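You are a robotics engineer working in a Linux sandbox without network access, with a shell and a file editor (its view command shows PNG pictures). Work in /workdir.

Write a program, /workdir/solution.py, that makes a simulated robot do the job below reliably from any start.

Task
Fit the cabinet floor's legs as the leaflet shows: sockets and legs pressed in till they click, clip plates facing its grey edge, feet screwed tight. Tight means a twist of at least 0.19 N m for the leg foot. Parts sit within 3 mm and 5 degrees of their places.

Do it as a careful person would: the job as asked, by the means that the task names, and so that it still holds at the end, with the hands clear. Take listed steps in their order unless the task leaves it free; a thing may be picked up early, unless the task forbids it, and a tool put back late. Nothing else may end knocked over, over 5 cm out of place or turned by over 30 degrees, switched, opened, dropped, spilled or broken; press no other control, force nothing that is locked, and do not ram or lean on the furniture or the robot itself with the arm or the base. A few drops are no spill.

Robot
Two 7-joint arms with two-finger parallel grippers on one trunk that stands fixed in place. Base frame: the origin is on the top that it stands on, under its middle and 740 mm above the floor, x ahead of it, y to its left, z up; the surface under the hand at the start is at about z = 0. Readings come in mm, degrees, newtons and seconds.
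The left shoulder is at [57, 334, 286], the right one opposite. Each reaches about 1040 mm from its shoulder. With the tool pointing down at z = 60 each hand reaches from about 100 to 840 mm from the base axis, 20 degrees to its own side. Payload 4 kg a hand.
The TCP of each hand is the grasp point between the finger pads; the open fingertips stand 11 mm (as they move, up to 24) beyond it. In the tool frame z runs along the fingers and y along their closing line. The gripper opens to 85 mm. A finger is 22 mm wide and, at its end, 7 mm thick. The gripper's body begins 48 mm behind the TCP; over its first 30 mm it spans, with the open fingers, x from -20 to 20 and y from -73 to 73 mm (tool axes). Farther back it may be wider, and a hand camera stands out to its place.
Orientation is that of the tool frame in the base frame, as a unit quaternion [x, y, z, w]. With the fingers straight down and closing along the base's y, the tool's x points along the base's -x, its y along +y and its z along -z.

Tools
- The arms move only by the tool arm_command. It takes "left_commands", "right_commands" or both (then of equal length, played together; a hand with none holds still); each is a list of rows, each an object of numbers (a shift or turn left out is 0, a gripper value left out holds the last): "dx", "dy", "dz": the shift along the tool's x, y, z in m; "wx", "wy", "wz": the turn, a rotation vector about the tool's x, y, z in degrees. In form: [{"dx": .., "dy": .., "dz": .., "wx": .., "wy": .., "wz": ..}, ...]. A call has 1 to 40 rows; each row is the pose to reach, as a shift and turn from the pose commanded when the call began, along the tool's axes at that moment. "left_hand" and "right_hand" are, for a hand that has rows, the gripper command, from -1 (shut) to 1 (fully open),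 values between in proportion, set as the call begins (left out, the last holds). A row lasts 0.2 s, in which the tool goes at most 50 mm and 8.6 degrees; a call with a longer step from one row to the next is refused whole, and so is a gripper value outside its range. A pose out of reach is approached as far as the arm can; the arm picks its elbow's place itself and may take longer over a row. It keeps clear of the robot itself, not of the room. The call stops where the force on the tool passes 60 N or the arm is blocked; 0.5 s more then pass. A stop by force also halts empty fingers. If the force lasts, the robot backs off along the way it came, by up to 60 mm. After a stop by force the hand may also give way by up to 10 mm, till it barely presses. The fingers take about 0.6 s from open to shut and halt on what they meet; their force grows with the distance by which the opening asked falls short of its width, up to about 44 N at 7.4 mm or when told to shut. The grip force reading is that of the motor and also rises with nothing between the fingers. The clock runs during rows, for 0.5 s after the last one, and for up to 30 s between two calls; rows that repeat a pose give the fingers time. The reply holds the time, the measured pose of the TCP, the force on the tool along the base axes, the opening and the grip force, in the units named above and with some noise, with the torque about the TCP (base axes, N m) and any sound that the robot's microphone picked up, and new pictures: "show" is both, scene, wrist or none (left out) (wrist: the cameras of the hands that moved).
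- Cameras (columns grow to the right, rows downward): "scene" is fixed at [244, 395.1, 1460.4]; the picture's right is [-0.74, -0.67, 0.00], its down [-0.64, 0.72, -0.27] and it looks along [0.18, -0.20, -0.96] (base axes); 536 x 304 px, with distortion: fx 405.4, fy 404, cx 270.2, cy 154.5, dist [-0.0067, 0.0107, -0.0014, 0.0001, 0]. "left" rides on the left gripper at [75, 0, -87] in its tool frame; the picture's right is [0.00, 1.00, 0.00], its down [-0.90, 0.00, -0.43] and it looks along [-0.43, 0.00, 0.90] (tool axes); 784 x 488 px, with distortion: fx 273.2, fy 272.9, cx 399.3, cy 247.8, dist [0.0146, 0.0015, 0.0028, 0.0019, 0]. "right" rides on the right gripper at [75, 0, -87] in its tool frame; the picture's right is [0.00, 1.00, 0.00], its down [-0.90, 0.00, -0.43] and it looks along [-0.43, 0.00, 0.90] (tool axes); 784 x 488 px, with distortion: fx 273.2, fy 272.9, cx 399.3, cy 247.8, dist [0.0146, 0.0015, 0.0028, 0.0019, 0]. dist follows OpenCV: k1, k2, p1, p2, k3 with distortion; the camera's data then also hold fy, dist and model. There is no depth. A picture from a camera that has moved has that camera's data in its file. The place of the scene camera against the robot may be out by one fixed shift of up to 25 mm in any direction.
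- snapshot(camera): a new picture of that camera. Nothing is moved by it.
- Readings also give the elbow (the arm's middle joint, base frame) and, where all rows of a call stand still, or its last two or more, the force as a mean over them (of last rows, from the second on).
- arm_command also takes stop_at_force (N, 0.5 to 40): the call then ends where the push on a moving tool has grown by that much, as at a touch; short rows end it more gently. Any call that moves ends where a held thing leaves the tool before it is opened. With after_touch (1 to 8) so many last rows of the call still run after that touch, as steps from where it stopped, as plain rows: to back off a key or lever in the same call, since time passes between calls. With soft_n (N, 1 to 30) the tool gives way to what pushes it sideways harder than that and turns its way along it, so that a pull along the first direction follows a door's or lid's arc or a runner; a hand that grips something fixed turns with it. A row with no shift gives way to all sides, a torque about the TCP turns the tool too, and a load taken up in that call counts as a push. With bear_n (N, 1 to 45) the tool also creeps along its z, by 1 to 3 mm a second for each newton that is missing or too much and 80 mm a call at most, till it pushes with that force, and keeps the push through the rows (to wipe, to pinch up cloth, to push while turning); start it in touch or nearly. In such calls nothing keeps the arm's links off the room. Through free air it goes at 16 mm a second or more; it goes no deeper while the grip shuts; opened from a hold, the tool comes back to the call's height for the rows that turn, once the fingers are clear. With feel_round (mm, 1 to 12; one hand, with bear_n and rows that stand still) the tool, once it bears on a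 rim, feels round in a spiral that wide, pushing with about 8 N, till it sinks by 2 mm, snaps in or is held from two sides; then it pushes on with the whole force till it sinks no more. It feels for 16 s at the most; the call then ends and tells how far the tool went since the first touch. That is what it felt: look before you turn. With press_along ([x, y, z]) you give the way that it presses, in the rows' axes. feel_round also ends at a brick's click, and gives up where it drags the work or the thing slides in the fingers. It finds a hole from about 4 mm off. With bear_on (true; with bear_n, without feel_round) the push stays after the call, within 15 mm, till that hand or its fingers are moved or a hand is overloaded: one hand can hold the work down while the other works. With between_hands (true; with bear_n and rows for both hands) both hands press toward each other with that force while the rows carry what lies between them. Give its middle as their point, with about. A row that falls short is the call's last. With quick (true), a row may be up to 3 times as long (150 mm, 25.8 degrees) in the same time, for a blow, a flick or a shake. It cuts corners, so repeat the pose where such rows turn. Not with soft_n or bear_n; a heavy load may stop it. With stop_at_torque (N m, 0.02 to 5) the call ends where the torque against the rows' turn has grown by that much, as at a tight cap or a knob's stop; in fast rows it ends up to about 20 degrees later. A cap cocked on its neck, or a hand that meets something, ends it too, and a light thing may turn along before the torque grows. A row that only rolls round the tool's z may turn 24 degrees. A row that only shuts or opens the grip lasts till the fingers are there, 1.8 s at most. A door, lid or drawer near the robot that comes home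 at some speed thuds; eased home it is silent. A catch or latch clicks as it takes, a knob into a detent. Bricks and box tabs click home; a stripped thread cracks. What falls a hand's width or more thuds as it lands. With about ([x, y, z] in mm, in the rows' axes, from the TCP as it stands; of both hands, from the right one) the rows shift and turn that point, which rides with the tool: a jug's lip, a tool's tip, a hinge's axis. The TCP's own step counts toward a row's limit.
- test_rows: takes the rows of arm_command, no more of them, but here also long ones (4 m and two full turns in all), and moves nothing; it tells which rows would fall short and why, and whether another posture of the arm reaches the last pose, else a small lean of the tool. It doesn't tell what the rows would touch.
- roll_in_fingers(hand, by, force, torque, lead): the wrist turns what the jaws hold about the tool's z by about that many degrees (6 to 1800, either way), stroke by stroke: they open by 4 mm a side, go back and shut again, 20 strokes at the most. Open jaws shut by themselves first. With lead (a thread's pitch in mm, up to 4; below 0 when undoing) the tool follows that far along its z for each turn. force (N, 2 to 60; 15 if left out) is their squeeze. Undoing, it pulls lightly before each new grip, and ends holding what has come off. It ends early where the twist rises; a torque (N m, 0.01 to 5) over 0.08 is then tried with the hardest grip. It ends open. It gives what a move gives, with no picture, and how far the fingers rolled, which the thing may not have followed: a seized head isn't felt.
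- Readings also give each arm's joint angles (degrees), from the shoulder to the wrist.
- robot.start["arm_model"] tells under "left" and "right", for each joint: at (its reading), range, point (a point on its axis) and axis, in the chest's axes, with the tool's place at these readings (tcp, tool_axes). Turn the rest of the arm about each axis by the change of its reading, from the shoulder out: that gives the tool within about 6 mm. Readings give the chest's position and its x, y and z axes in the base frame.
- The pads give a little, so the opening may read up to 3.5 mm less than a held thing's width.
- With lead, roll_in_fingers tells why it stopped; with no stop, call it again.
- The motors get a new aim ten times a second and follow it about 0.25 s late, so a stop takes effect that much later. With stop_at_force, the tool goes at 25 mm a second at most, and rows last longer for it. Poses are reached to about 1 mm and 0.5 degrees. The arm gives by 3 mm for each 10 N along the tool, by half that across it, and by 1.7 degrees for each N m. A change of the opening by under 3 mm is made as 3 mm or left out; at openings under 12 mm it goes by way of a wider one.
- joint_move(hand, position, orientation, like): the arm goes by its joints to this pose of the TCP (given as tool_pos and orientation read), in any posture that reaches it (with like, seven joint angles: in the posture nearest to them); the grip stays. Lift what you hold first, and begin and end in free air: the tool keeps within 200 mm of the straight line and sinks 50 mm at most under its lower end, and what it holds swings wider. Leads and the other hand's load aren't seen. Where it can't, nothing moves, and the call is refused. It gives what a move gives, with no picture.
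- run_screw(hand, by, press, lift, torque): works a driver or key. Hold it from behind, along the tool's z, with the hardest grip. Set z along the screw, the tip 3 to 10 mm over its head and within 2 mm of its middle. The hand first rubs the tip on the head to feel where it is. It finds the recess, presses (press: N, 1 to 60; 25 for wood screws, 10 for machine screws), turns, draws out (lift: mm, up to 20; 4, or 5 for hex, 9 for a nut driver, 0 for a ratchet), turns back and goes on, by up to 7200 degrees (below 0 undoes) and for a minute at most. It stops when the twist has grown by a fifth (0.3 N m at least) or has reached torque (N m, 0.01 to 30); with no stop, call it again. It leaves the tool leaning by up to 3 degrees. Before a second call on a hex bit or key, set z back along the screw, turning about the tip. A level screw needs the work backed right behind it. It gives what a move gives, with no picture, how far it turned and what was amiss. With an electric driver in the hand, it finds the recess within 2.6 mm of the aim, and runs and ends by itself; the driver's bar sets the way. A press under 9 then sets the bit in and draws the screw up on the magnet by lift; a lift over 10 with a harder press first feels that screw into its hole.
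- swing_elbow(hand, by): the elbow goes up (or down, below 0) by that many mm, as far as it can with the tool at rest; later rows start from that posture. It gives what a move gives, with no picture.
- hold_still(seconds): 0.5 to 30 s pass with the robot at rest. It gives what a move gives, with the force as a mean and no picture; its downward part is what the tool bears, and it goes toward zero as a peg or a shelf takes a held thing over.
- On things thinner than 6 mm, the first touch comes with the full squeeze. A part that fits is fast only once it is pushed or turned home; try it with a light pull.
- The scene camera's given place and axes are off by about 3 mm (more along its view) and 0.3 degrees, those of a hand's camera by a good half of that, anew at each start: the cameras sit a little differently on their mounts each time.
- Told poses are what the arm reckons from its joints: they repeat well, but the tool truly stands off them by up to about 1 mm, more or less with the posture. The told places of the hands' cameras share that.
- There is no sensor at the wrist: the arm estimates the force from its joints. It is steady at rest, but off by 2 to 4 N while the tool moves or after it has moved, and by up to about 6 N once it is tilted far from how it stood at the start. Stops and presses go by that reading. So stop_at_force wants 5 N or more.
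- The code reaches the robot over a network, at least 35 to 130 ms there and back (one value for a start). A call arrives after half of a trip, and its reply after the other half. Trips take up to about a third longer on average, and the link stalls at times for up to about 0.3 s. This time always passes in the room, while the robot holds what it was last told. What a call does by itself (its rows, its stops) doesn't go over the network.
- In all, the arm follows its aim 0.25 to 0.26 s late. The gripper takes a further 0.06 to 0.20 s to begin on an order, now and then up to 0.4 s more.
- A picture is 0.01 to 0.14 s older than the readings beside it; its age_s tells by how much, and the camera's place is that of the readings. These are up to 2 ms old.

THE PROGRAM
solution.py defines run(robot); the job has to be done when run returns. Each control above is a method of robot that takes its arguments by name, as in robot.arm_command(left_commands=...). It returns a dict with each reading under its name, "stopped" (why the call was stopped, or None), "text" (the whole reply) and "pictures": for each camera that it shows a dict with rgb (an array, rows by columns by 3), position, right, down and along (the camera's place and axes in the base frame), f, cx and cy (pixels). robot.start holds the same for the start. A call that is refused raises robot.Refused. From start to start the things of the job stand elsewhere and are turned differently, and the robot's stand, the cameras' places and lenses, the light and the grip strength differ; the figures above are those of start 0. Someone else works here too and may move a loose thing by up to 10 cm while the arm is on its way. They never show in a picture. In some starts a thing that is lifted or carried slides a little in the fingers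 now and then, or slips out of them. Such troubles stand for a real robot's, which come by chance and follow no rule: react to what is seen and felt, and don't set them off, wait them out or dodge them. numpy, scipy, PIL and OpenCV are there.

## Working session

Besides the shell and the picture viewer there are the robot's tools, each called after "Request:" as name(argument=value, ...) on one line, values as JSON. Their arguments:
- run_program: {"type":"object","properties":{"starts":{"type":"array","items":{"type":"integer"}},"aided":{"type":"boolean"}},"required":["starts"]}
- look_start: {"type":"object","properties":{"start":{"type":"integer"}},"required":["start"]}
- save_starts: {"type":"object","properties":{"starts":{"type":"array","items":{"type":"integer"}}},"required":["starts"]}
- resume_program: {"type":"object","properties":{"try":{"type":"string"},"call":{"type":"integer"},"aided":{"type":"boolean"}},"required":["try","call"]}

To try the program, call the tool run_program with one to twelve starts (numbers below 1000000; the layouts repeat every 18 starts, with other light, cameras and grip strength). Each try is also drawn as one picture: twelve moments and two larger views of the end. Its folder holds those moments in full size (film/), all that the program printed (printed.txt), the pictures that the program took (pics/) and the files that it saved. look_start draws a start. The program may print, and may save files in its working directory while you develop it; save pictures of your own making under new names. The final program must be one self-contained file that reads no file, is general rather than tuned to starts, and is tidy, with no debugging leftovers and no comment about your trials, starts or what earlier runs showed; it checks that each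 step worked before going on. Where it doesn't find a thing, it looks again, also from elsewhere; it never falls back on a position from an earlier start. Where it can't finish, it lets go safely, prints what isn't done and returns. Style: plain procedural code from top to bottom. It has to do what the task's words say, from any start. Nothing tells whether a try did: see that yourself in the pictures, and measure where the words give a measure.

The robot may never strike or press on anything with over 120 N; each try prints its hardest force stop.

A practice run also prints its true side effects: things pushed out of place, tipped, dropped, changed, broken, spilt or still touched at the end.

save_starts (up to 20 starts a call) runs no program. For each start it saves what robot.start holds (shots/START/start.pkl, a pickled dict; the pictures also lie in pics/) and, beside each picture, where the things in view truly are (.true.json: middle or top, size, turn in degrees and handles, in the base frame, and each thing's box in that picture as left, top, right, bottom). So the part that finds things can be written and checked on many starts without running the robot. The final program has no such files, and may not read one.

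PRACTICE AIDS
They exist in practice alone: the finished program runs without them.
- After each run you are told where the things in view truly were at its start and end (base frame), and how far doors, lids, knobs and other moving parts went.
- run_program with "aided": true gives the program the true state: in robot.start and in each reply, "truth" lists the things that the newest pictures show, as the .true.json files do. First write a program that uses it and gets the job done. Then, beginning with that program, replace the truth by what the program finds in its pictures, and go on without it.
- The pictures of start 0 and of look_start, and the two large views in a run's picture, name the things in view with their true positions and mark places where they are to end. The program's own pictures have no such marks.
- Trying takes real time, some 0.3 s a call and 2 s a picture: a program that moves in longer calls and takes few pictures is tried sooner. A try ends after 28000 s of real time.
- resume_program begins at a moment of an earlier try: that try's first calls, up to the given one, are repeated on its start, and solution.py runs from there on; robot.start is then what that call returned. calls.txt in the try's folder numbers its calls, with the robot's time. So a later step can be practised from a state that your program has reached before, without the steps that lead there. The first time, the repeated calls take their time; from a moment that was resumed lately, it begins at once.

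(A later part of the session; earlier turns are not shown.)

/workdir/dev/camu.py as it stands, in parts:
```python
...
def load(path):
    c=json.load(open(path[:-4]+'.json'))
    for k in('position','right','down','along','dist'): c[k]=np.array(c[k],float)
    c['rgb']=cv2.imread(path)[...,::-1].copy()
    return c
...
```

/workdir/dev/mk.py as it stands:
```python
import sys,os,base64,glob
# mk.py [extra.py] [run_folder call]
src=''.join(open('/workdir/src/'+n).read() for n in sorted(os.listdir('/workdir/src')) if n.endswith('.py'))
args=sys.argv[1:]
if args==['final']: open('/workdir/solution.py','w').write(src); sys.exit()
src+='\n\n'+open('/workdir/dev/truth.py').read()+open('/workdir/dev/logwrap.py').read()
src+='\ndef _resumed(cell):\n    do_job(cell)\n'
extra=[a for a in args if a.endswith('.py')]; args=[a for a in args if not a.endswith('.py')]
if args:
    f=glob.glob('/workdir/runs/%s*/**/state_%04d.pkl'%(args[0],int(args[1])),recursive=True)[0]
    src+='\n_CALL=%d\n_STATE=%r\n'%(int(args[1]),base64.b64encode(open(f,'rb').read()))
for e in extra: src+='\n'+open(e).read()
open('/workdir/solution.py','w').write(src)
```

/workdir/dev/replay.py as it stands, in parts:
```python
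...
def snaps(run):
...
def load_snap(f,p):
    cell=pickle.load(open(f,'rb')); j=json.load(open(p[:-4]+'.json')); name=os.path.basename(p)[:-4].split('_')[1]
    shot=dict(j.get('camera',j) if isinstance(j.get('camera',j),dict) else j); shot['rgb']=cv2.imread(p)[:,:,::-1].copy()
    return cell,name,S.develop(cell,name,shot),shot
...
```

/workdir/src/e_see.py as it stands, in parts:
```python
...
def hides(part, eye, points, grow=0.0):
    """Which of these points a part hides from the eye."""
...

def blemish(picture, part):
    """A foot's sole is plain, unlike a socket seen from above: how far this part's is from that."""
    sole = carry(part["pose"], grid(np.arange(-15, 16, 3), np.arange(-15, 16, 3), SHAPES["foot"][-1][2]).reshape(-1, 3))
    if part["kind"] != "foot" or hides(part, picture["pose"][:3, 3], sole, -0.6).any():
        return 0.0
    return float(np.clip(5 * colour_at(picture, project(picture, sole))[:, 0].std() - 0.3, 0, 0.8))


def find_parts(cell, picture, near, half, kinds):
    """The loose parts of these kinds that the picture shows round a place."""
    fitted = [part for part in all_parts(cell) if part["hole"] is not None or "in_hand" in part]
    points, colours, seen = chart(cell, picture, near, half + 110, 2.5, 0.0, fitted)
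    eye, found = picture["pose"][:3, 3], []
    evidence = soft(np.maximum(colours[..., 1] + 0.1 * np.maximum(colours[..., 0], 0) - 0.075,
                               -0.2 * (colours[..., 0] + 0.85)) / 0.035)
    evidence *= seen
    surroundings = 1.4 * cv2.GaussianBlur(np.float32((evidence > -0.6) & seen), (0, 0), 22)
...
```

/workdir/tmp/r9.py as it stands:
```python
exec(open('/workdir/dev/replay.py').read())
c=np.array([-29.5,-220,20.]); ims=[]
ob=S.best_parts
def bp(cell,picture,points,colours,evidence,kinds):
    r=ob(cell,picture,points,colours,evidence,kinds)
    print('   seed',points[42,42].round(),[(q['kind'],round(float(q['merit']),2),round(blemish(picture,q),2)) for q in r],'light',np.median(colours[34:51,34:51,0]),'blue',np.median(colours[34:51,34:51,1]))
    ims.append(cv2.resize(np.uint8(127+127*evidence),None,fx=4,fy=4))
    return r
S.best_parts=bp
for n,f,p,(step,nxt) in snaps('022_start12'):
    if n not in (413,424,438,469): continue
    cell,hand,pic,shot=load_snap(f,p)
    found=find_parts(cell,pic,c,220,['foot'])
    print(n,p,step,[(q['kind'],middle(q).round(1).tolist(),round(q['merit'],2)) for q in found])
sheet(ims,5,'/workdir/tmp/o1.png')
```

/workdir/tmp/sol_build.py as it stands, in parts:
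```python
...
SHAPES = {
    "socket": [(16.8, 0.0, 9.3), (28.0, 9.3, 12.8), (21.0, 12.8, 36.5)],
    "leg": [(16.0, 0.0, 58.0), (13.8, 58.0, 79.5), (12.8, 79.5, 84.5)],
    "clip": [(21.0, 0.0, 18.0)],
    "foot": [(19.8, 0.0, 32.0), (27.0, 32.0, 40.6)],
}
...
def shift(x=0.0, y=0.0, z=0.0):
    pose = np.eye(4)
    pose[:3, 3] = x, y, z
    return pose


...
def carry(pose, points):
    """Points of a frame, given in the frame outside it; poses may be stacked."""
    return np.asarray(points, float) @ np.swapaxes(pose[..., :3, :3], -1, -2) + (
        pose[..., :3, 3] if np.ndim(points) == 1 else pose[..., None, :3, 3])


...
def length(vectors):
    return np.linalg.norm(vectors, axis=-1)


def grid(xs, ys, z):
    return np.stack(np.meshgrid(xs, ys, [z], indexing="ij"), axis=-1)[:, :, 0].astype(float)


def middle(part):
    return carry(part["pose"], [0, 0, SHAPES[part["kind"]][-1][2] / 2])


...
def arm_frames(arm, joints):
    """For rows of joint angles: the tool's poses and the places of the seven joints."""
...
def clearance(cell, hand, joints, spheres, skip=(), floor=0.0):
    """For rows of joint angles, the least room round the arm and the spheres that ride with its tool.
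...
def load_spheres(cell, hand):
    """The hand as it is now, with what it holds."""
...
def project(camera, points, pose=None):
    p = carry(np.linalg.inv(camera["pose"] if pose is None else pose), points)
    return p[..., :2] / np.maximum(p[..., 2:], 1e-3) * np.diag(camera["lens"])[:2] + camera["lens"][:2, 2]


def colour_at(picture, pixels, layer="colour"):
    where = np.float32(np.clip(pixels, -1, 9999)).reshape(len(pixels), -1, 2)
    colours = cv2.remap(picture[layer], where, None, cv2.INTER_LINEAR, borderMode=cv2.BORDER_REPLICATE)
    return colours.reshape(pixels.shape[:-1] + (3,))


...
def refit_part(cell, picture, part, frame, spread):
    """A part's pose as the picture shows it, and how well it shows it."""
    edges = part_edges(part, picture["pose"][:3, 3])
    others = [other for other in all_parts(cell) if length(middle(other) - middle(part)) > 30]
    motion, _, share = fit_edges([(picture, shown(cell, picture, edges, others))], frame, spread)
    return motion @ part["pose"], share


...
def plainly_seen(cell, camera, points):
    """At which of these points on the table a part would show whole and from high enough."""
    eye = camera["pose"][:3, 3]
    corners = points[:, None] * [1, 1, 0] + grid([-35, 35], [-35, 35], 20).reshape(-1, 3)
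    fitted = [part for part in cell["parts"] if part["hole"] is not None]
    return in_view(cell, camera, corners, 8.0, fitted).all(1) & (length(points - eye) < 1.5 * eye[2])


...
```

```bash
cd /workdir; cat dev/truth.py; cat > tmp/r10.py <<'E'
exec(open('/workdir/dev/replay.py').read())
def stats(picture,part):
    flat=grid(np.arange(-15,16,3),np.arange(-15,16,3),SHAPES['foot'][-1][2]).reshape(-1,3)
    l=colour_at(picture,project(picture,carry(part['pose'],flat)))[:,0]
    res=l-flat@np.linalg.lstsq(flat,l,rcond=None)[0]
    return l.std(),res.std()
out={'foot':[],'socket':[]}
for run in ('020_start1','021_start0','021_start12','022_start12'):
  for n,f,p,(step,nxt) in snaps(run):
    st=pickle.load(open(f,'rb'))
    if not st['_truth'] or not any(q['kind'] in out and q['pose'][2,3]<3 for q in st['_truth']['parts']): continue
    if st['board'] is None: continue
    cell,hand,pic,shot=load_snap(f,p)
    for q in st['_truth']['parts']:
        if q['kind'] in out and abs(q['pose'][2,3])<3 and plainly_seen(cell,pic,middle(q)[None])[0]:
            part={'kind':'foot','pose':shift(*q['pose'][:2,3]),'hole':None}
            part['pose'],share=refit_part(cell,pic,part,shift(*middle(part)),(2.5,2.5,0,0,0,0))
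            out[q['kind']].append(stats(pic,part)+(share,length(middle(q)-pic['pose'][:3,3])))
for k,v in out.items():
    v=np.array(v); print(k,len(v)); 
    for c in range(3): print(np.percentile(v[:,c],[0,2,10,25,50,75,90,98,100]).round(3))
E
python3 tmp/r10.py
```

```text
def true_part(t):
    kind=t['name'].split()[-1]; c=np.array(t['centre'],float); yaw=t['yaw']
    h=SHAPES[kind][-1][2]
    if kind=='leg' and t['tilt']>60: pose=shift(*c)@turn(2,yaw)@turn(1,90)@shift(0,0,-h/2)
    elif kind=='clip': pose=shift(*c)@turn(2,yaw-90)@shift(-7.5,0,-h/2)
    else: pose=shift(*c)@shift(0,0,-h/2)
    if abs(t['foot_top_z'][0])<0.6 and t['tilt']==0: pose[2,3]=0
    return {'kind':kind,'pose':pose,'tilt':t['tilt'],'hole':None}
def true_world(things):
    w={'parts':[]}
    for t in things:
        c=t['centre']
        if t['name']=='cabinet floor': w['board']=shift(c[0],c[1],0)@turn(2,t['yaw']-90)@shift(-7.2,0,0)
        elif t['name']=='leaflet': w['leaflet']=shift(c[0],c[1],0)@turn(2,t['yaw']-90)@shift(96.5,0,0)
        else: w['parts'].append(true_part(t))
    return w
def part_error(p,world):
    q=min(world['parts'],key=lambda q:length(middle(q)-middle(p)))
    d=middle(p)-middle(q)
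    ax=2 if q['kind']=='leg' else 0
    a=wrap(heading(p['pose'][:,ax])-heading(q['pose'][:,ax])) if p['kind']==q['kind'] and p['kind'] in('leg','clip') else 0
    return q,d,a
foot 177
[0.008 0.01  0.015 0.02  0.028 0.065 0.107 0.159 0.199]
[0.004 0.006 0.007 0.01  0.014 0.02  0.025 0.045 0.086]
[0.549 0.575 0.638 0.709 0.819 0.889 0.926 0.958 1.   ]
socket 35
[0.227 0.264 0.422 0.539 0.718 0.82  0.853 0.981 0.982]
[0.189 0.201 0.277 0.331 0.403 0.485 0.559 0.659 0.681]
[0.244 0.256 0.284 0.331 0.376 0.436 0.496 0.787 0.947]
```

```bash
cd /workdir; python3 - <<'E'
s=open('src/e_see.py').read()
old=s[s.index('def blemish'):s.index('def find_parts')]
new='''def blemish(picture, part):
    """A foot's sole is plain but for its shading, unlike a socket seen from above: how far this part's is from that."""
    own = grid(np.arange(-15, 16, 3), np.arange(-15, 16, 3), SHAPES["foot"][-1][2]).reshape(-1, 3)
    sole = carry(part["pose"], own)
    if part["kind"] != "foot" or hides(part, picture["pose"][:3, 3], sole, -0.6).any():
        return 0.0
    lightness = colour_at(picture, project(picture, sole))[:, 0]
    shading = own @ np.linalg.lstsq(own, lightness, rcond=None)[0]
    return float(np.clip(7 * (lightness - shading).std() - 0.45, 0, 0.8))


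'''
open('src/e_see.py','w').write(s.replace(old,new))
E
python3 tmp/r9.py | grep -v seed; python3 dev/mk.py; grep -c _STATE= solution.py
```

```text
413 /workdir/runs/022_start12/pics/466_left.png pick_up left foot[-31.2, -219.6, 20.3] m1.63 err[-2.2, 0.4, 0.0],0 lean 0 width 53 [('foot', [95.3, -224.8, 20.3], np.float32(1.74)), ('foot', [-29.9, -220.8, 20.3], np.float32(1.43))]
424 /workdir/runs/022_start12/pics/477_left.png pick_up left foot[-30.6, -222.1, 20.3] m1.42 err[-1.6, -2.1, 0.0],0 lean 0 width 53 [('foot', [95.3, -224.8, 20.3], np.float32(1.75)), ('foot', [-29.8, -220.7, 20.3], np.float32(1.49))]
438 /workdir/runs/022_start12/pics/492_left.png pick_up left foot[-30.0, -220.9, 20.3] m1.61 err[-1.0, -0.9, 0.0],0 lean 0 width 53 [('foot', [95.7, -224.6, 20.3], np.float32(1.74)), ('foot', [-29.6, -220.6, 20.3], np.float32(1.64))]
469 /workdir/runs/022_start12/pics/525_left.png pick_up left foot[95.7, -224.6, 20.3] m1.74 err[0.7, 0.4, 0.0],0 lean 15 width 53 [('foot', [95.5, -224.6, 20.3], np.float32(1.41))]
0
```

Request:
run_program(starts=[2,11,10,5])

```text
start 2: the simulator could not run this start; take another

start 11: the simulator could not run this start; take another

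start 10: the program ran to its end; ended at 1312 s after 478 calls; force stops 0; side effects: none; picture: runs/023_start10/film.png
truly, at the start (base frame, mm): toe kick clip middle [745.0, -120.0, 9.0], turned 20.0 degrees; toe kick clip middle [749.0, 250.0, 9.0], turned -36.0 degrees; leg socket middle [974.0, 12.0, 18.0], turned -180.0 degrees; cabinet leg middle [177.0, -19.0, 16.0], turned -78.0 degrees; leg foot middle [284.0, 28.0, 21.0], turned -164.0 degrees; leg socket middle [812.0, 92.0, 18.0], turned 125.0 degrees; cabinet leg middle [103.0, -178.0, 16.0], turned -150.0 degrees; leg foot middle [279.0, 120.0, 21.0], turned -111.0 degrees; leg socket middle [562.0, 235.0, 18.0], turned 91.0 degrees; cabinet leg middle [158.0, 264.0, 16.0], turned -153.0 degrees; leg foot middle [276.0, -139.0, 21.0], turned -99.0 degrees; leg socket middle [651.0, -127.0, 18.0], turned -12.0 degrees; cabinet leg middle [129.0, 131.0, 16.0], turned 68.0 degrees; leg foot middle [324.0, 285.0, 21.0], turned -178.0 degrees; leaflet middle [551.0, -276.0, 133.0], turned 179.0 degrees; cabinet floor middle [550.0, 43.0, 10.0], turned 180.0 degrees
truly, at the end (base frame, mm): toe kick clip middle [411.0, 111.0, 56.0], turned 179.0 degrees; toe kick clip middle [681.0, 109.0, 56.0], turned 180.0 degrees; leg socket middle [410.0, 103.0, 29.0], turned -120.0 degrees; cabinet leg middle [410.0, -27.0, 67.0], turned -136.0 degrees; leg foot middle [410.0, -27.0, 104.0], turned 150.0 degrees; leg socket middle [410.0, -27.0, 29.0], turned -40.0 degrees; cabinet leg middle [680.0, -29.0, 67.0], turned 68.0 degrees; leg foot middle [680.0, -29.0, 104.0], turned -111.0 degrees; leg socket middle [680.0, 101.0, 29.0], turned 91.0 degrees; cabinet leg middle [680.0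, 101.0, 67.0], turned -170.0 degrees; leg foot middle [680.0, 101.0, 104.0], turned 126.0 degrees; leg socket middle [680.0, -29.0, 29.0], turned 3.0 degrees; cabinet leg middle [410.0, 103.0, 67.0], turned 149.0 degrees; leg foot middle [410.0, 103.0, 104.0], turned -177.0 degrees; leaflet middle [551.0, -276.0, 133.0], turned 179.0 degrees
done: sockets, legs, clips and feet are fitted

start 5: the program ran to its end; ended at 1334 s after 493 calls; force stops 0; side effects: none; picture: runs/023_start5/film.png
truly, at the start (base frame, mm): toe kick clip middle [206.0, 504.0, 9.0], turned 4.0 degrees; toe kick clip middle [558.0, 475.0, 9.0], turned 4.0 degrees; leg socket middle [111.0, 490.0, 18.0], turned -77.0 degrees; cabinet leg middle [458.0, -70.0, 16.0], turned -46.0 degrees; leg foot middle [354.0, -174.0, 21.0], turned 167.0 degrees; leg socket middle [227.0, 358.0, 18.0], turned -91.0 degrees; cabinet leg middle [389.0, -410.0, 16.0], turned 110.0 degrees; leg foot middle [240.0, -260.0, 21.0], turned -61.0 degrees; leg socket middle [415.0, 353.0, 18.0], turned 52.0 degrees; cabinet leg middle [267.0, -356.0, 16.0], turned -93.0 degrees; leg foot middle [480.0, -219.0, 21.0], turned -87.0 degrees; leg socket middle [317.0, 379.0, 18.0], turned 43.0 degrees; cabinet leg middle [102.0, -116.0, 16.0], turned 36.0 degrees; leg foot middle [436.0, -143.0, 21.0], turned -180.0 degrees; leaflet middle [643.0, 106.0, 133.0], turned -82.0 degrees; cabinet floor middle [307.0, 100.0, 10.0], turned -90.0 degrees
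truly, at the end (base frame, mm): toe kick clip middle [243.0, 236.0, 56.0], turned -90.0 degrees; toe kick clip middle [240.0, -35.0, 56.0], turned -90.0 degrees; leg socket middle [246.0, -34.0, 29.0], turned 18.0 degrees; cabinet leg middle [379.0, 234.0, 67.0], turned -140.0 degrees; leg foot middle [249.0, 236.0, 104.0], turned -146.0 degrees; leg socket middle [249.0, 236.0, 29.0], turned -92.0 degrees; leg foot middle [379.0, 234.0, 104.0], turned -2.0 degrees; leg socket middle [379.0, 234.0, 29.0], turned 36.0 degrees; cabinet leg middle [376.0, -36.0, 67.0], turned -61.0 degrees; leg foot middle [376.0, -36.0, 104.0], turned -87.0 degrees; leg socket middle [376.0, -36.0, 29.0], turned 88.0 degrees; cabinet leg middle [249.0, 236.0, 67.0], turned -73.0 degrees; leg foot middle [246.0, -34.0, 104.0], turned -134.0 degrees
done: sockets, legs, clips and feet are fitted
```

```bash
cd /workdir; for r in 023_start10 023_start5; do echo == $r; grep -c "^##" runs/$r/log.txt; grep -n "FAILED\|NO WAY\|NO PLAN\|REFUSED\|Trace\|locate_board\|False\|real time" runs/$r/log.txt | cut -c1-200; cat runs/$r/printed.txt; grep "^## [a-z]" runs/$r/log.txt | grep "pick_up" | cut -c1-110; done
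```

```text
== 023_start10
99
3:## locate_board
334:## -> pick_up FAILED
766:real time 947
done: sockets, legs, clips and feet are fitted
## pick_up right socket[649.7, -127.4, 18.2] m1.54 lean 0 width 41
## pick_up right socket[561.0, 235.6, 18.2] m1.46 lean 15 width 41
## pick_up left socket[812.0, 91.8, 18.2] m1.65 lean 15 width 41
## pick_up left socket[974.0, 12.1, 18.2] m1.58 lean 60 width 41
## pick_up left leg[174.4, -21.6, 16.0] tilt90>-78 m1.53 lean 45 width 32
## pick_up right leg[125.6, 130.9, 16.0] tilt90>67 m1.57 lean 60 width 32
## pick_up left leg[98.6, -178.3, 16.0] tilt90>-154 m1.23 lean 60 width 32
## pick_up left leg[101.7, -177.8, 16.0] tilt90>-150 m1.57 lean 90 width 32
## pick_up left leg[548.4, 36.4, 36.0] tilt90>-105 lean 45 width 32
## pick_up right leg[153.4, 263.2, 16.0] tilt90>-153 m1.60 lean 110 width 32
## pick_up right leg[499.9, 36.7, 36.0] tilt90>-105 lean 60 width 32
## pick_up left clip[753.0, 256.2, 9.0] yaw-126.1 m1.29 lean 0 width 42
## pick_up right clip[742.2, -112.5, 9.0] yaw-70.7 m1.28 lean 15 width 42
## pick_up right foot[321.2, 285.2, 20.3] m1.66 lean 0 width 53
## pick_up right foot[281.8, 28.1, 20.3] m1.46 lean 0 width 53
## pick_up right foot[277.2, 120.6, 20.3] m1.26 lean 0 width 53
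## pick_up right foot[275.7, -139.0, 20.3] m1.15 lean 15 width 53
== 023_start5
117
3:## locate_board
265:   REFUSED joint_move right {} [34.71649987438969, 28.58996084495857, 5.408154655966515, 121.00177250006584, 89.51457353889458, -5.128878019558355, -14.706134371672519] it found no way there; noth
266:## -> put_down FAILED
268:   REFUSED joint_move right {} [34.8891934765267, 26.654747607757585, 6.30000889835969, 124.89519402714315, 86.10643548456478, -2.544018891765273, -1.8975772713157972] it found no way there; nothi
269:## -> put_down FAILED
271:   REFUSED joint_move right {} [17.403023245434284, 26.50740575159297, 4.94429154729905, 123.78278900766756, 105.80470568989186, -19.572316084199755, -1.2854006786378456] it found no way there; no
272:## -> put_down FAILED
379:## -> pick_up FAILED
469:   REFUSED joint_move right {} [38.86726468515791, 45.62298739805446, -11.45, 94.00732957987695, -74.43992172186357, 30.612835639222077, 12.081251575909562] it found no way there; nothing moved
470:## -> put_down FAILED
472:   REFUSED joint_move right {} [38.86726468515791, 45.62298739805446, -11.45, 94.00732957987695, -74.43992172186357, 30.612835639222077, 12.081251575909562] it found no way there; nothing moved
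473:## -> put_down FAILED
475:   REFUSED joint_move right {} [38.86726468515791, 45.62298739805446, -11.45, 94.00732957987695, -74.43992172186357, 30.612835639222077, 12.081251575909562] it found no way there; nothing moved
476:## -> put_down FAILED
478:   REFUSED joint_move right {} [45.42219601856772, 31.36329509391021, 0.0, 110.20263770221817, -51.998355721894114, 33.475429463440435, 102.5451281638451] it found no way there; nothing moved
479:## -> put_down FAILED
817:real time 961
done: sockets, legs, clips and feet are fitted
## pick_up left socket[415.1, 354.2, 18.2] m1.58 lean 0 width 41
## pick_up left socket[316.9, 379.1, 18.2] m1.61 lean 15 width 41
## pick_up left socket[225.0, 358.6, 18.2] m1.53 lean 30 width 41
## pick_up right socket[108.8, 489.8, 18.2] m1.32 lean 45 width 41
## pick_up right leg[388.5, -408.9, 16.0] tilt90>110 m1.57 lean 45 width 32
## pick_up right leg[314.0, 145.2, 36.0] tilt90>-45 lean 45 width 32
## pick_up right leg[265.7, -355.1, 16.0] tilt90>-93 m1.37 lean 45 width 32
## pick_up left leg[98.7, -116.1, 16.0] tilt90>-139 m1.42 lean 45 width 32
## pick_up left leg[101.6, -115.6, 16.0] tilt90>36 m1.67 lean 60 width 32
## pick_up right leg[455.1, -71.8, 16.0] tilt90>-137 m1.56 lean 90 width 32
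## pick_up right leg[313.3, 54.3, 36.0] tilt90>-135 lean 60 width 32
## pick_up right leg[313.3, 54.3, 36.0] tilt90>-75 lean 60 width 32
## pick_up left clip[557.5, 483.6, 9.0] yaw-86.6 m1.22 lean 0 width 42
## pick_up left clip[205.8, 511.1, 9.0] yaw-86.6 m1.29 lean 15 width 42
## pick_up right foot[479.0, -218.7, 20.3] m1.71 lean 0 width 53
## pick_up right foot[435.0, -142.8, 20.3] m1.36 lean 0 width 53
## pick_up right foot[352.3, -173.6, 20.3] m1.53 lean 0 width 53
## pick_up left foot[239.3, -260.5, 20.3] m1.64 lean 0 width 53
```

View /workdir/runs/023_start10/film.png

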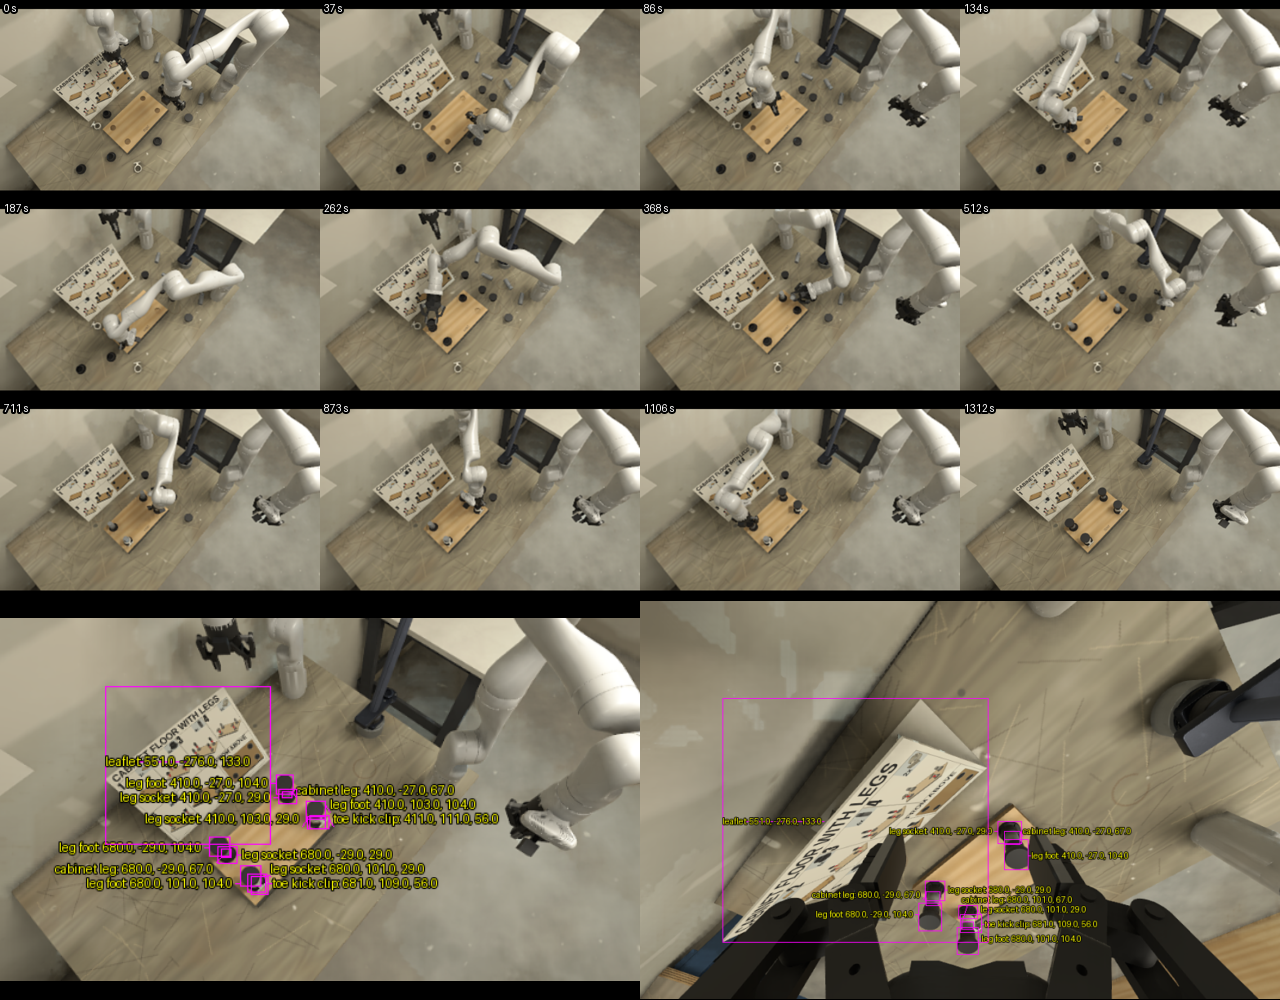

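```bash
cd /workdir; sed -n '256,284p' runs/023_start5/log.txt | cut -c1-260; echo ...; sed -n '458,492p' runs/023_start5/log.txt | cut -c1-260
```

```text
146 t294 arm_c r n=1 to=[5.7, 0.8, 13.9, 0.5, -0.0, 0.5] -> [376.3, -375.1, 93.0] F [-0.4, 2.6, -0.1] Tz -0.06 gap 48.3 q [34, 37, 1, 136, 68, 47, 11]  
147 t297 arm_c r stop_at_=10 n=14 to=[26.8, 0.0, 64.7, -0.0, 0.0, -0.0] -> [385.1, -399.8, 27.8] F [1.1, 0.7, 0.7] Tz -0.1 gap 48.3 q [32, 49, 5, 136, 86, 40, -8]  
148 snap right
   # refit pick_up leg[389.1, -408.9, 16.1] tilt90>110 m1.42 moved [0.5, 0.4, 0.1] turned [-0.0, -0.0, 1.3] share 0.55
149 t298 arm_c r right_ha=-1.0 n=1 to=[0, 0, 0, 0, 0, 0] -> [385.1, -399.7, 27.8] F [1.0, 0.7, 0.8] Tz -0.09 gap 32.0 q [32, 49, 5, 136, 86, 40, -8]  
150 t299 arm_c r n=3 to=[-53.0, 0.0, -53.0, -0.0, 0.0, -0.0] -> [385.1, -400.0, 103.4] F [-1.5, 2.7, -2.6] Tz -0.12 gap 32.0 q [30, 34, 3, 136, 72, 45, 14]  
## -> pick_up OK
## put_down right leg [0, 1, 2, 3]
151 t302 joint r  -> [424.2, -358.7, 124.9] F [-2.0, 0.7, 0.6] Tz -0.17 gap 32.0 q [22, 18, 9, 140, 83, 20, 33]  
   REFUSED joint_move right {} [34.71649987438969, 28.58996084495857, 5.408154655966515, 121.00177250006584, 89.51457353889458, -5.128878019558355, -14.706134371672519] it found no way there; nothing moved
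## -> put_down FAILED
## put_down right leg [0, 1, 2, 3]
   REFUSED joint_move right {} [34.8891934765267, 26.654747607757585, 6.30000889835969, 124.89519402714315, 86.10643548456478, -2.544018891765273, -1.8975772713157972] it found no way there; nothing moved
## -> put_down FAILED
## put_down right leg [0, 1, 2, 3]
   REFUSED joint_move right {} [17.403023245434284, 26.50740575159297, 4.94429154729905, 123.78278900766756, 105.80470568989186, -19.572316084199755, -1.2854006786378456] it found no way there; nothing moved
## -> put_down FAILED
## put_down right leg [0, 1, 2, 3]
152 t308 joint r  -> [440.3, -197.2, 136.2] F [-1.8, -0.2, -0.6] Tz 0.01 gap 32.0 q [31, 22, 4, 116, 16, 37, 3]  
153 t312 joint r  -> [358.3, 177.9, 287.6] F [-2.8, -1.6, -1.0] Tz -0.3 gap 32.0 q [41, 27, 2, 92, -54, 54, -25]  
154 t314 joint r  -> [321.4, 137.7, 127.8] F [-1.0, -0.9, 0.3] Tz 0.11 gap 32.0 q [37, 46, 1, 90, -52, 64, -49]  
155 snap right
   # refit check_hold leg[314.8, 144.3, 116.1] tilt90>-45 m1.42 moved [0.5, -0.5, -0.0] turned [-0.3, -0.3, -0.0] share 0.75
   # refit check_hold leg[315.0, 144.1, 116.1] tilt90>-45 m1.42 moved [0.7, -0.7, -0.0] turned [-0.4, -0.4, -0.0] share 0.73
   # held now leg[314.8, 144.3, 116.1] tilt90>-45 m1.42
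156 t318 arm_c r stop_at_=10 n=14 to=[47.8, 0.4, 48.8, -0.0, -0.4, 0.0] -> [320.4, 138.8, 59.7] F [-0.7, -0.1, -0.4] Tz 0.2 gap 32.0 q [36, 54, -1, 91, -55, 58, -42]  
157 t320 arm_c r stop_at_=8 n=14 to=[18.5, 0.1, 18.2, -0.0, 0.0, -0.0] -> [320.9, 139.0, 47.6] F [-1.4, -1.5, 1.7] Tz 0.02 gap 32.0 q [36, 55, -1, 91, -55, 57, -41]  ['stopped in row 10 (right hand): TOUCH']
158 t321 arm_c r right_ha=0.13 n=1 to=[0, 0, 0, 0, 0, 0] -> [320.8, 139.0, 47.6] F [-1.5, -1.3, 1.4] Tz 0.0 gap 48.3 q [36, 55, -1, 91, -55, 57, -41]  
159 t322 arm_c r n=4 to=[-64.0, -0.1, -63.3, 0.0, 0.0, 0.0] -> [320.7, 138.1, 137.7] F [-2.2, -3.1, -2.5] Tz -0.23 gap 48.3 q [37, 46, 0, 90, -51, 64, -50]  
...
271 snap right
   #   seen foot[435.1, -143.8, 20.3] m1.29
   #   seen leg[319.1, 49.3, 36.0] tilt90>-135 m1.67
272 t556 arm_c r n=1 to=[-3.9, 7.5, 14.7, -0.0, -0.0, 0.1] -> [319.0, 49.5, 118.6] F [-1.7, 0.2, 2.1] Tz -0.02 gap 48.3 q [39, 28, -29, 130, -78, -22, 66]  
273 t560 arm_c r stop_at_=10 n=15 to=[-18.1, 0.0, 67.6, -0.0, -0.0, -0.0] -> [331.7, 62.0, 50.8] F [-2.8, 1.7, 1.4] Tz -0.22 gap 48.3 q [37, 42, -32, 129, -57, -32, 49]  
274 snap right
   # refit pick_up leg[319.5, 49.3, 35.8] tilt90>-135 m1.67 moved [0.3, -0.0, -0.2] turned [-0.0, -0.0, 0.1] share 0.81
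275 t562 arm_c r right_ha=-1.0 n=1 to=[0, 0, 0, 0, 0, 0] -> [331.7, 62.0, 50.9] F [-2.7, 1.7, 1.5] Tz -0.2 gap 31.4 q [37, 42, -32, 129, -57, -32, 49]  
276 t563 arm_c r n=3 to=[37.5, -0.0, -65.0, -0.0, -0.0, -0.0] -> [331.6, 62.1, 126.5] F [-2.5, 0.5, -1.6] Tz -0.22 gap 31.4 q [43, 27, -23, 126, -89, -18, 78]  
## -> pick_up OK
## put_down right leg [2]
   REFUSED joint_move right {} [38.86726468515791, 45.62298739805446, -11.45, 94.00732957987695, -74.43992172186357, 30.612835639222077, 12.081251575909562] it found no way there; nothing moved
## -> put_down FAILED
## put_down right leg [2]
   REFUSED joint_move right {} [38.86726468515791, 45.62298739805446, -11.45, 94.00732957987695, -74.43992172186357, 30.612835639222077, 12.081251575909562] it found no way there; nothing moved
## -> put_down FAILED
## put_down right leg [2]
   REFUSED joint_move right {} [38.86726468515791, 45.62298739805446, -11.45, 94.00732957987695, -74.43992172186357, 30.612835639222077, 12.081251575909562] it found no way there; nothing moved
## -> put_down FAILED
## put_down right leg [2]
   REFUSED joint_move right {} [45.42219601856772, 31.36329509391021, 0.0, 110.20263770221817, -51.998355721894114, 33.475429463440435, 102.5451281638451] it found no way there; nothing moved
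## -> put_down FAILED
## put_down right leg [2]
277 t567 joint r  -> [309.1, 71.6, 130.8] F [-1.8, 0.3, 1.3] Tz -0.09 gap 31.4 q [41, 29, 1, 116, -55, 34, 110]  
278 snap right
   # refit check_hold leg[313.4, 54.6, 115.9] tilt90>-75 m1.67 moved [-0.2, 0.1, 0.2] turned [-0.1, -0.0, 0.0] share 0.74
   # refit check_hold leg[313.5, 54.3, 116.0] tilt87>-75 m1.67 moved [-0.1, -0.3, 0.3] turned [-2.5, -0.7, 0.0] share 0.70
   # held now leg[313.4, 54.6, 115.9] tilt90>-75 m1.67
279 t570 arm_c r stop_at_=10 n=14 to=[-34.5, 0.2, 59.0, -0.0, 0.1, -0.0] -> [309.1, 70.9, 62.8] F [-2.5, -1.3, -2.0] Tz 0.01 gap 31.4 q [36, 38, -7, 118, -68, 24, 127]  
280 t573 arm_c r stop_at_=8 n=14 to=[-13.1, 0.1, 22.5, 0.0, -0.0, -0.0] -> [309.5, 71.4, 51.0] F [-0.3, -1.0, 0.5] Tz 0.14 gap 31.4 q [34, 40, -9, 119, -71, 23, 131]  ['stopped in row 10 (right hand): TOUCH']
281 t574 arm_c r right_ha=0.13 n=1 to=[0, 0, 0, 0, 0, 0] -> [309.5, 71.4, 50.9] F [-0.4, -1.0, 0.5] Tz 0.11 gap 48.0 q [34, 40, -9, 119, -71, 23, 131]  
282 t575 arm_c r n=3 to=[45.5, -0.7, -77.5, -0.2, -0.0, 0.0] -> [308.1, 71.7, 141.2] F [-2.3, -0.5, -2.2] Tz -0.23 gap 48.0 q [41, 27, 0, 116, -53, 35, 108]  
## -> put_down OK
## pick_up right leg[313.3, 54.3, 36.0] tilt90>-75 lean 60 width 32
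283 t577 joint r  -> [320.6, 26.0, 133.2] F [-2.2, -2.8, -1.6] Tz -0.08 gap 48.0 q [54, 28, 26, 120, -64, 46, 125] OFFPOSTURE[56.0, 29.0, 30.0, 120.0, -66.0, 48.0, 126.0] 
```

```bash
cd /workdir; sed -n '368,384p' runs/023_start5/log.txt | cut -c1-230; echo; sed -n '322,340p' runs/023_start10/log.txt | cut -c1-230
```

```text
211 t426 joint r  -> [238.6, -541.6, 395.6] F [-2.2, 2.4, -1.8] Tz -0.04 gap 0.0 q [-48, -5, 2, 95, 0, 90, 150]  
212 t432 joint l  -> [597.1, 366.0, 381.1] F [-3.4, 2.7, 1.8] Tz -0.14 gap 57.0 q [-20, 7, -9, 98, -22, 41, -6]  
213 t435 joint l  -> [700.2, 71.6, 404.5] F [-4.1, 2.1, 3.2] Tz -0.09 gap 57.0 q [11, 20, -15, 101, -42, -9, -3]  
214 t438 joint l  -> [585.7, -94.5, 350.8] F [-4.7, 2.5, 5.3] Tz -0.27 gap 57.0 q [43, 31, -21, 104, -67, -57, 2]  
215 t442 joint l  -> [350.4, -91.4, 319.1] F [-5.8, 2.9, 5.8] Tz -0.67 gap 57.0 q [73, 43, -28, 107, -89, -106, 7]  
216 t444 joint l  -> [94.7, -119.6, 90.4] F [-3.0, 2.3, 3.2] Tz -0.46 gap 57.0 q [93, 67, -30, 66, -130, -107, 21]  
217 t445 joint l  -> [66.9, -144.3, 106.5] F [-1.0, 2.3, 0.8] Tz -0.34 gap 57.0 q [92, 65, -32, 59, -135, -106, 16]  
218 t447 arm_c l left_han=0.13 n=1 to=[0, 0, 0, 0, 0, 0] -> [66.9, -144.3, 106.5] F [-1.1, 2.2, 1.0] Tz -0.35 gap 47.7 q [92, 65, -32, 59, -135, -106, 16]  
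219 snap left
   #   seen foot[240.2, -260.3, 20.3] m1.60
   #   seen leg[101.6, -115.6, 16.0] tilt90>36 m1.67
## -> pick_up FAILED
## pick_up left leg[101.6, -115.6, 16.0] tilt90>36 m1.67 lean 60 width 32
220 t455 joint l  -> [168.2, -14.2, 213.6] F [-3.7, 0.3, 2.0] Tz -0.43 gap 47.7 q [91, 42, -17, 92, -140, -98, 68]  
221 t458 joint l  -> [229.8, 213.3, 274.3] F [-4.6, 0.3, 2.9] Tz -0.59 gap 47.7 q [89, 19, -1, 125, -146, -89, 122] OFFPOSTURE[93.0, 18.0, 3.0, 125.0, -147.0, -88.0, 123.0] 
222 t462 joint l  -> [308.5, -122.6, 167.1] F [-3.9, 1.6, 5.0] Tz 0.11 gap 47.7 q [75, 25, -1, 121, -97, -25, 123]  
223 t466 joint l  -> [125.0, -99.0, 113.4] F [-2.4, -0.3, -1.4] Tz 0.1 gap 47.7 q [59, 31, -2, 116, -48, 40, 124]  

198 t394 arm_c r n=3 to=[-0.0, 0.0, 6.0, 0.0, 0.0, 0.0] -> [414.0, 101.1, 132.9] F [-5.6, -5.7, 25.4] Tz -0.09 gap 0.0 q [52, 42, 2, 77, -1, 60, -140]  ['heard: snap']
199 t395 arm_c r n=3 to=[0.4, -0.6, -66.5, 0.2, -0.2, 0.1] -> [413.3, 101.1, 182.4] F [-0.5, -0.3, -1.1] Tz -0.06 gap 0.0 q [52, 39, 2, 74, -1, 67, -140]  
## -> press_home OK
## pick_up left leg[98.6, -178.3, 16.0] tilt90>-154 m1.23 lean 60 width 32
200 t398 joint r  -> [327.6, -257.5, 394.9] F [0.3, 0.0, -1.3] Tz -0.07 gap 0.0 q [18, -5, 4, 95, 0, 90, -140] OFFPOSTURE[15.0, -5.0, -0.0, 95.0, -0.0, 90.0, -140.0] 
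201 t403 joint l  -> [440.8, 251.8, 350.5] F [-0.6, 1.7, 1.0] Tz -0.04 gap 0.0 q [21, 14, -3, 85, 15, 88, -125]  
202 t407 joint l  -> [164.6, -156.8, 279.6] F [0.3, 0.9, 0.5] Tz -0.11 gap 0.0 q [92, 33, -3, 74, 29, 85, -144]  
203 t408 joint l  -> [94.0, -179.7, 112.3] F [0.1, 0.9, 1.0] Tz -0.04 gap 0.0 q [101, 51, 1, 73, 24, 77, -136]  
204 t409 arm_c l left_han=0.13 n=1 to=[0, 0, 0, 0, 0, 0] -> [94.9, -179.7, 112.6] F [0.0, 0.5, 1.1] Tz -0.03 gap 48.3 q [101, 51, 1, 73, 24, 77, -136]  
205 snap left
   #   seen foot[275.4, -138.7, 20.3] m1.51
   #   seen leg[101.7, -177.8, 16.0] tilt90>-150 m1.57
## -> pick_up FAILED
## pick_up left leg[101.7, -177.8, 16.0] tilt90>-150 m1.57 lean 90 width 32
206 t413 joint l  -> [90.7, -139.4, 85.3] F [0.6, 0.7, 1.8] Tz 0.01 gap 48.3 q [97, 44, 6, 86, 9, 62, -129]  
207 t415 joint l  -> [104.5, -176.2, 118.2] F [-1.1, 0.5, 0.5] Tz -0.07 gap 48.3 q [85, 38, 0, 89, 0, 53, -115]  
208 t416 arm_c l left_han=0.13 n=1 to=[0, 0, 0, 0, 0, 0] -> [104.5, -176.4, 118.3] F [-0.8, 0.6, 0.4] Tz -0.07 gap 48.3 q [85, 38, 0, 89, 0, 53, -115]  
209 snap left
   #   seen leg[102.4, -177.7, 16.0] tilt90>-150 m1.53
```

```bash
cd /workdir; grep -h -B3 "REFUSED" runs/0[12]*/log.txt | grep -c REFUSED; ls runs/023_start5/state_0276* runs/023_start5/state_015*; cat > tmp/j1.py <<'E'
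exec(open('/workdir/dev/replay.py').read())
np.set_printoptions(suppress=True,linewidth=200,precision=1)
def show(f,hand,a,b,tag):
    cell=pickle.load(open(f,'rb')); arm=cell['arms'][hand]
    q=np.linspace(a,b,7); tool,places=arm_frames(arm,q)
    print(tag)
    room=clearance(cell,hand,q,load_spheres(cell,hand))
    for t,p,r,qq in zip(tool,places,room,q):
        print('   ',qq.round(),t[:3,3],'tilt %.0f'%np.degrees(np.arccos(-t[2,2])),'wrist',p[5],'elbow',p[3],'room %.0f'%r,'lowest %.0f'%(carry(t,load_spheres(cell,hand)[:,:3])[:,2]-load_spheres(cell,hand)[:,3]).min())
a=[43,27,-23,126,-89,-18,78]; f='runs/023_start5/state_0276.pkl'
show(f,'right',a,[38.87,45.6,-11.45,94,-74.4,30.6,12.08],'refused')
show(f,'right',a,[45.4,31.4,0,110.2,-52,33.5,102.5],'refused')
show(f,'right',a,[41,29,1,116,-55,34,110],'ok')
a=[22,18,9,140,83,20,33]; f='runs/023_start5/state_0151.pkl'
show(f,'right',a,[34.7,28.6,5.4,121,89.5,-5.1,-14.7],'refused')
show(f,'right',a,[17.4,26.5,4.9,123.8,105.8,-19.6,-1.3],'refused')
show(f,'right',a,[31,22,4,116,16,37,3],'ok')
E
python3 tmp/j1.py
```

```text
46
runs/023_start5/state_0150.pkl
runs/023_start5/state_0151.pkl
runs/023_start5/state_0159.pkl
runs/023_start5/state_0276.pkl
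refused
    [ 43.  27. -23. 126. -89. -18.  78.] [327.1  62.7 122.3] tilt 29 wrist [220.  -44.7 392. ] elbow [ 202.1 -205.5  661.8] room 49 lowest 91
    [ 42.  30. -21. 121. -87. -10.  67.] [332.2 111.2 121.8] tilt 31 wrist [249.6 -25.5 386.9] elbow [ 218.5 -193.5  650.9] room 75 lowest 91
    [ 42.  33. -19. 115. -84.  -2.  56.] [339.2 154.2 124.2] tilt 34 wrist [280.4  -8.8 380.7] elbow [ 234.7 -182.3  638.9] room 65 lowest 94
    [ 41.  36. -17. 110. -82.   6.  45.] [347.3 191.  128.5] tilt 38 wrist [312.1   5.2 373.5] elbow [ 250.8 -172.   625.9] room 52 lowest 96
    [ 40.  39. -15. 105. -79.  14.  34.] [356.  221.3 133.5] tilt 41 wrist [344.2  16.6 365.4] elbow [ 266.5 -162.5  611.9] room 41 lowest 101
    [ 40.  42. -13.  99. -77.  22.  23.] [364.6 244.7 138.4] tilt 45 wrist [376.5  25.5 356.6] elbow [ 281.9 -153.9  596.9] room 50 lowest 106
    [ 39.  46. -11.  94. -74.  31.  12.] [372.5 261.2 142.2] tilt 49 wrist [408.5  32.  347.1] elbow [ 296.8 -146.1  581. ] room 63 lowest 110
refused
    [ 43.  27. -23. 126. -89. -18.  78.] [327.1  62.7 122.3] tilt 29 wrist [220.  -44.7 392. ] elbow [ 202.1 -205.5  661.8] room 49 lowest 91
    [ 43.  28. -19. 123. -83.  -9.  82.] [328.2  94.6 126.6] tilt 31 wrist [241.3 -39.3 391.7] elbow [ 204.9 -200.8  659.1] room 73 lowest 95
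    [ 44.  28. -15. 121. -77.  -1.  86.] [326.8 117.8 130.7] tilt 32 wrist [262.9 -35.4 391.9] elbow [ 207.6 -196.2  656.4] room 87 lowest 98
    [ 44.  29. -12. 118. -70.   8.  90.] [323.4 131.9 133.5] tilt 33 wrist [284.8 -32.9 392.5] elbow [ 210.2 -191.5  653.6] room 85 lowest 101
    [ 45.  30.  -8. 115. -64.  16.  94.] [318.7 136.5 134.4] tilt 33 wrist [306.8 -31.9 393.8] elbow [ 212.8 -186.9  650.8] room 79 lowest 102
    [ 45.  31.  -4. 113. -58.  25.  98.] [313.6 131.2 133.4] tilt 32 wrist [328.7 -32.2 395.8] elbow [ 215.3 -182.3  647.9] room 81 lowest 101
    [ 45.  31.   0. 110. -52.  34. 102.] [309.1 116.3 131.1] tilt 30 wrist [350.3 -33.8 398.6] elbow [ 217.8 -177.6  644.9] room 88 lowest 100
ok
    [ 43.  27. -23. 126. -89. -18.  78.] [327.1  62.7 122.3] tilt 29 wrist [220.  -44.7 392. ] elbow [ 202.1 -205.5  661.8] room 49 lowest 91
    [ 43.  27. -19. 124. -83.  -9.  83.] [329.9  83.5 124.3] tilt 30 wrist [242.4 -46.3 391.3] elbow [ 204.6 -204.4  660.5] room 68 lowest 93
    [ 42.  28. -15. 123. -78.  -1.  89.] [330.2  96.8 126.3] tilt 31 wrist [265.  -49.6 391. ] elbow [ 207.1 -203.5  659.1] room 75 lowest 95
    [ 42.  28. -11. 121. -72.   8.  94.] [328.4 102.2 127.7] tilt 32 wrist [287.4 -54.8 391.3] elbow [ 209.7 -202.6  657.8] room 80 lowest 96
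    [ 42.  28.  -7. 119. -66.  17.  99.] [324.7  99.3 128.3] tilt 31 wrist [309.7 -61.6 392.3] elbow [ 212.3 -201.7  656.4] room 74 lowest 97
    [ 41.  29.  -3. 118. -61.  25. 105.] [319.5  88.2 128.2] tilt 31 wrist [331.5 -70.2 393.9] elbow [ 214.9 -200.9  655.1] room 63 lowest 97
    [ 41.  29.   1. 116. -55.  34. 110.] [313.2  68.9 128. ] tilt 30 wrist [352.8 -80.4 396.2] elbow [ 217.6 -200.1  653.7] room 48 lowest 97
refused
    [ 22.  18.   9. 140.  83.  20.  33.] [ 423.2 -358.1  125.6] tilt 30 wrist [ 300.6 -265.8  394.4] elbow [ 183.5 -285.9  685.6] room 122 lowest 86
    [ 24.  20.   8. 137.  84.  16.  25.] [ 449.5 -311.5  121.2] tilt 29 wrist [ 315.7 -248.8  393.2] elbow [ 192.9 -276.4  681.4] room 81 lowest 80
    [ 26.  22.   8. 134.  85.  12.  17.] [ 470.6 -262.2  118.1] tilt 28 wrist [ 329.6 -230.4  391.7] elbow [ 201.6 -266.2  676.8] room 48 lowest 75
    [ 28.  23.   7. 130.  86.   7.   9.] [ 486.1 -211.1  116.2] tilt 28 wrist [ 342.  -210.7  390.1] elbow [ 209.7 -255.3  671.9] room 30 lowest 70
    [ 30.  25.   7. 127.  87.   3.   1.] [ 495.9 -158.7  115.4] tilt 28 wrist [ 353.  -189.8  388.2] elbow [ 217.  -243.9  666.5] room 38 lowest 67
    [ 33.  27.   6. 124.  88.  -1.  -7.] [ 499.8 -105.9  115.8] tilt 29 wrist [ 362.4 -167.8  386.1] elbow [ 223.4 -231.9  660.9] room 56 lowest 65
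    [ 35.  29.   5. 121.  90.  -5. -15.] [498.  -53.2 117.3] tilt 31 wrist [ 370.1 -144.8  383.9] elbow [ 229.1 -219.4  654.9] room 43 lowest 64
refused
    [ 22.  18.   9. 140.  83.  20.  33.] [ 423.2 -358.1  125.6] tilt 30 wrist [ 300.6 -265.8  394.4] elbow [ 183.5 -285.9  685.6] room 122 lowest 86
    [ 21.  19.   8. 137.  87.  13.  27.] [ 449.1 -318.1  119.7] tilt 28 wrist [ 316.5 -262.3  393.8] elbow [ 193.1 -284.   682.2] room 83 lowest 78
    [ 20.  21.   8. 135.  91.   7.  22.] [ 469.  -277.9  116. ] tilt 27 wrist [ 332.3 -259.   393. ] elbow [ 202.8 -282.4  678.7] room 53 lowest 72
    [ 20.  22.   7. 132.  94.   0.  16.] [ 483.  -238.3  114.3] tilt 26 wrist [ 347.9 -255.9  392.2] elbow [ 212.5 -281.1  674.9] room 33 lowest 67
    [ 19.  24.   6. 129.  98.  -6.  10.] [ 491.2 -200.5  114.2] tilt 27 wrist [ 363.5 -253.   391.2] elbow [ 222.1 -280.   670.8] room 26 lowest 65
    [ 18.  25.   6. 126. 102. -13.   4.] [ 493.7 -165.2  115.6] tilt 28 wrist [ 378.9 -250.2  390.2] elbow [ 231.7 -279.3  666.5] room 36 lowest 64
    [ 17.  26.   5. 124. 106. -20.  -1.] [ 491.  -133.3  118.2] tilt 29 wrist [ 394.1 -247.6  389. ] elbow [ 241.2 -278.8  662. ] room 51 lowest 65
ok
    [ 22.  18.   9. 140.  83.  20.  33.] [ 423.2 -358.1  125.6] tilt 30 wrist [ 300.6 -265.8  394.4] elbow [ 183.5 -285.9  685.6] room 122 lowest 86
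    [ 24.  19.   8. 136.  72.  23.  28.] [ 438.2 -347.9  132. ] tilt 30 wrist [ 318.3 -250.4  400.2] elbow [ 186.4 -280.9  684.1] room 112 lowest 91
    [ 25.  19.   7. 132.  61.  26.  23.] [ 447.5 -331.8  135.9] tilt 29 wrist [ 334.7 -233.6  406.9] elbow [ 189.2 -275.7  682.5] room 102 lowest 94
    [ 26.  20.   6. 128.  50.  28.  18.] [ 451.8 -308.9  137.5] tilt 27 wrist [ 349.7 -215.6  414.4] elbow [ 191.8 -270.3  680.9] room 91 lowest 92
    [ 28.  21.   6. 124.  38.  31.  13.] [ 451.8 -278.4  137.8] tilt 23 wrist [ 363.1 -196.6  422.8] elbow [ 194.2 -264.7  679.2] room 76 lowest 89
    [ 30.  21.   5. 120.  27.  34.   8.] [ 448. -240.  138.] tilt 18 wrist [ 374.9 -176.7  432.1] elbow [ 196.3 -259.   677.5] room 53 lowest 86
    [ 31.  22.   4. 116.  16.  37.   3.] [ 441.1 -193.7  140. ] tilt 13 wrist [ 385.1 -156.2  442.1] elbow [ 198.2 -253.2  675.7] room 47 lowest 85
```

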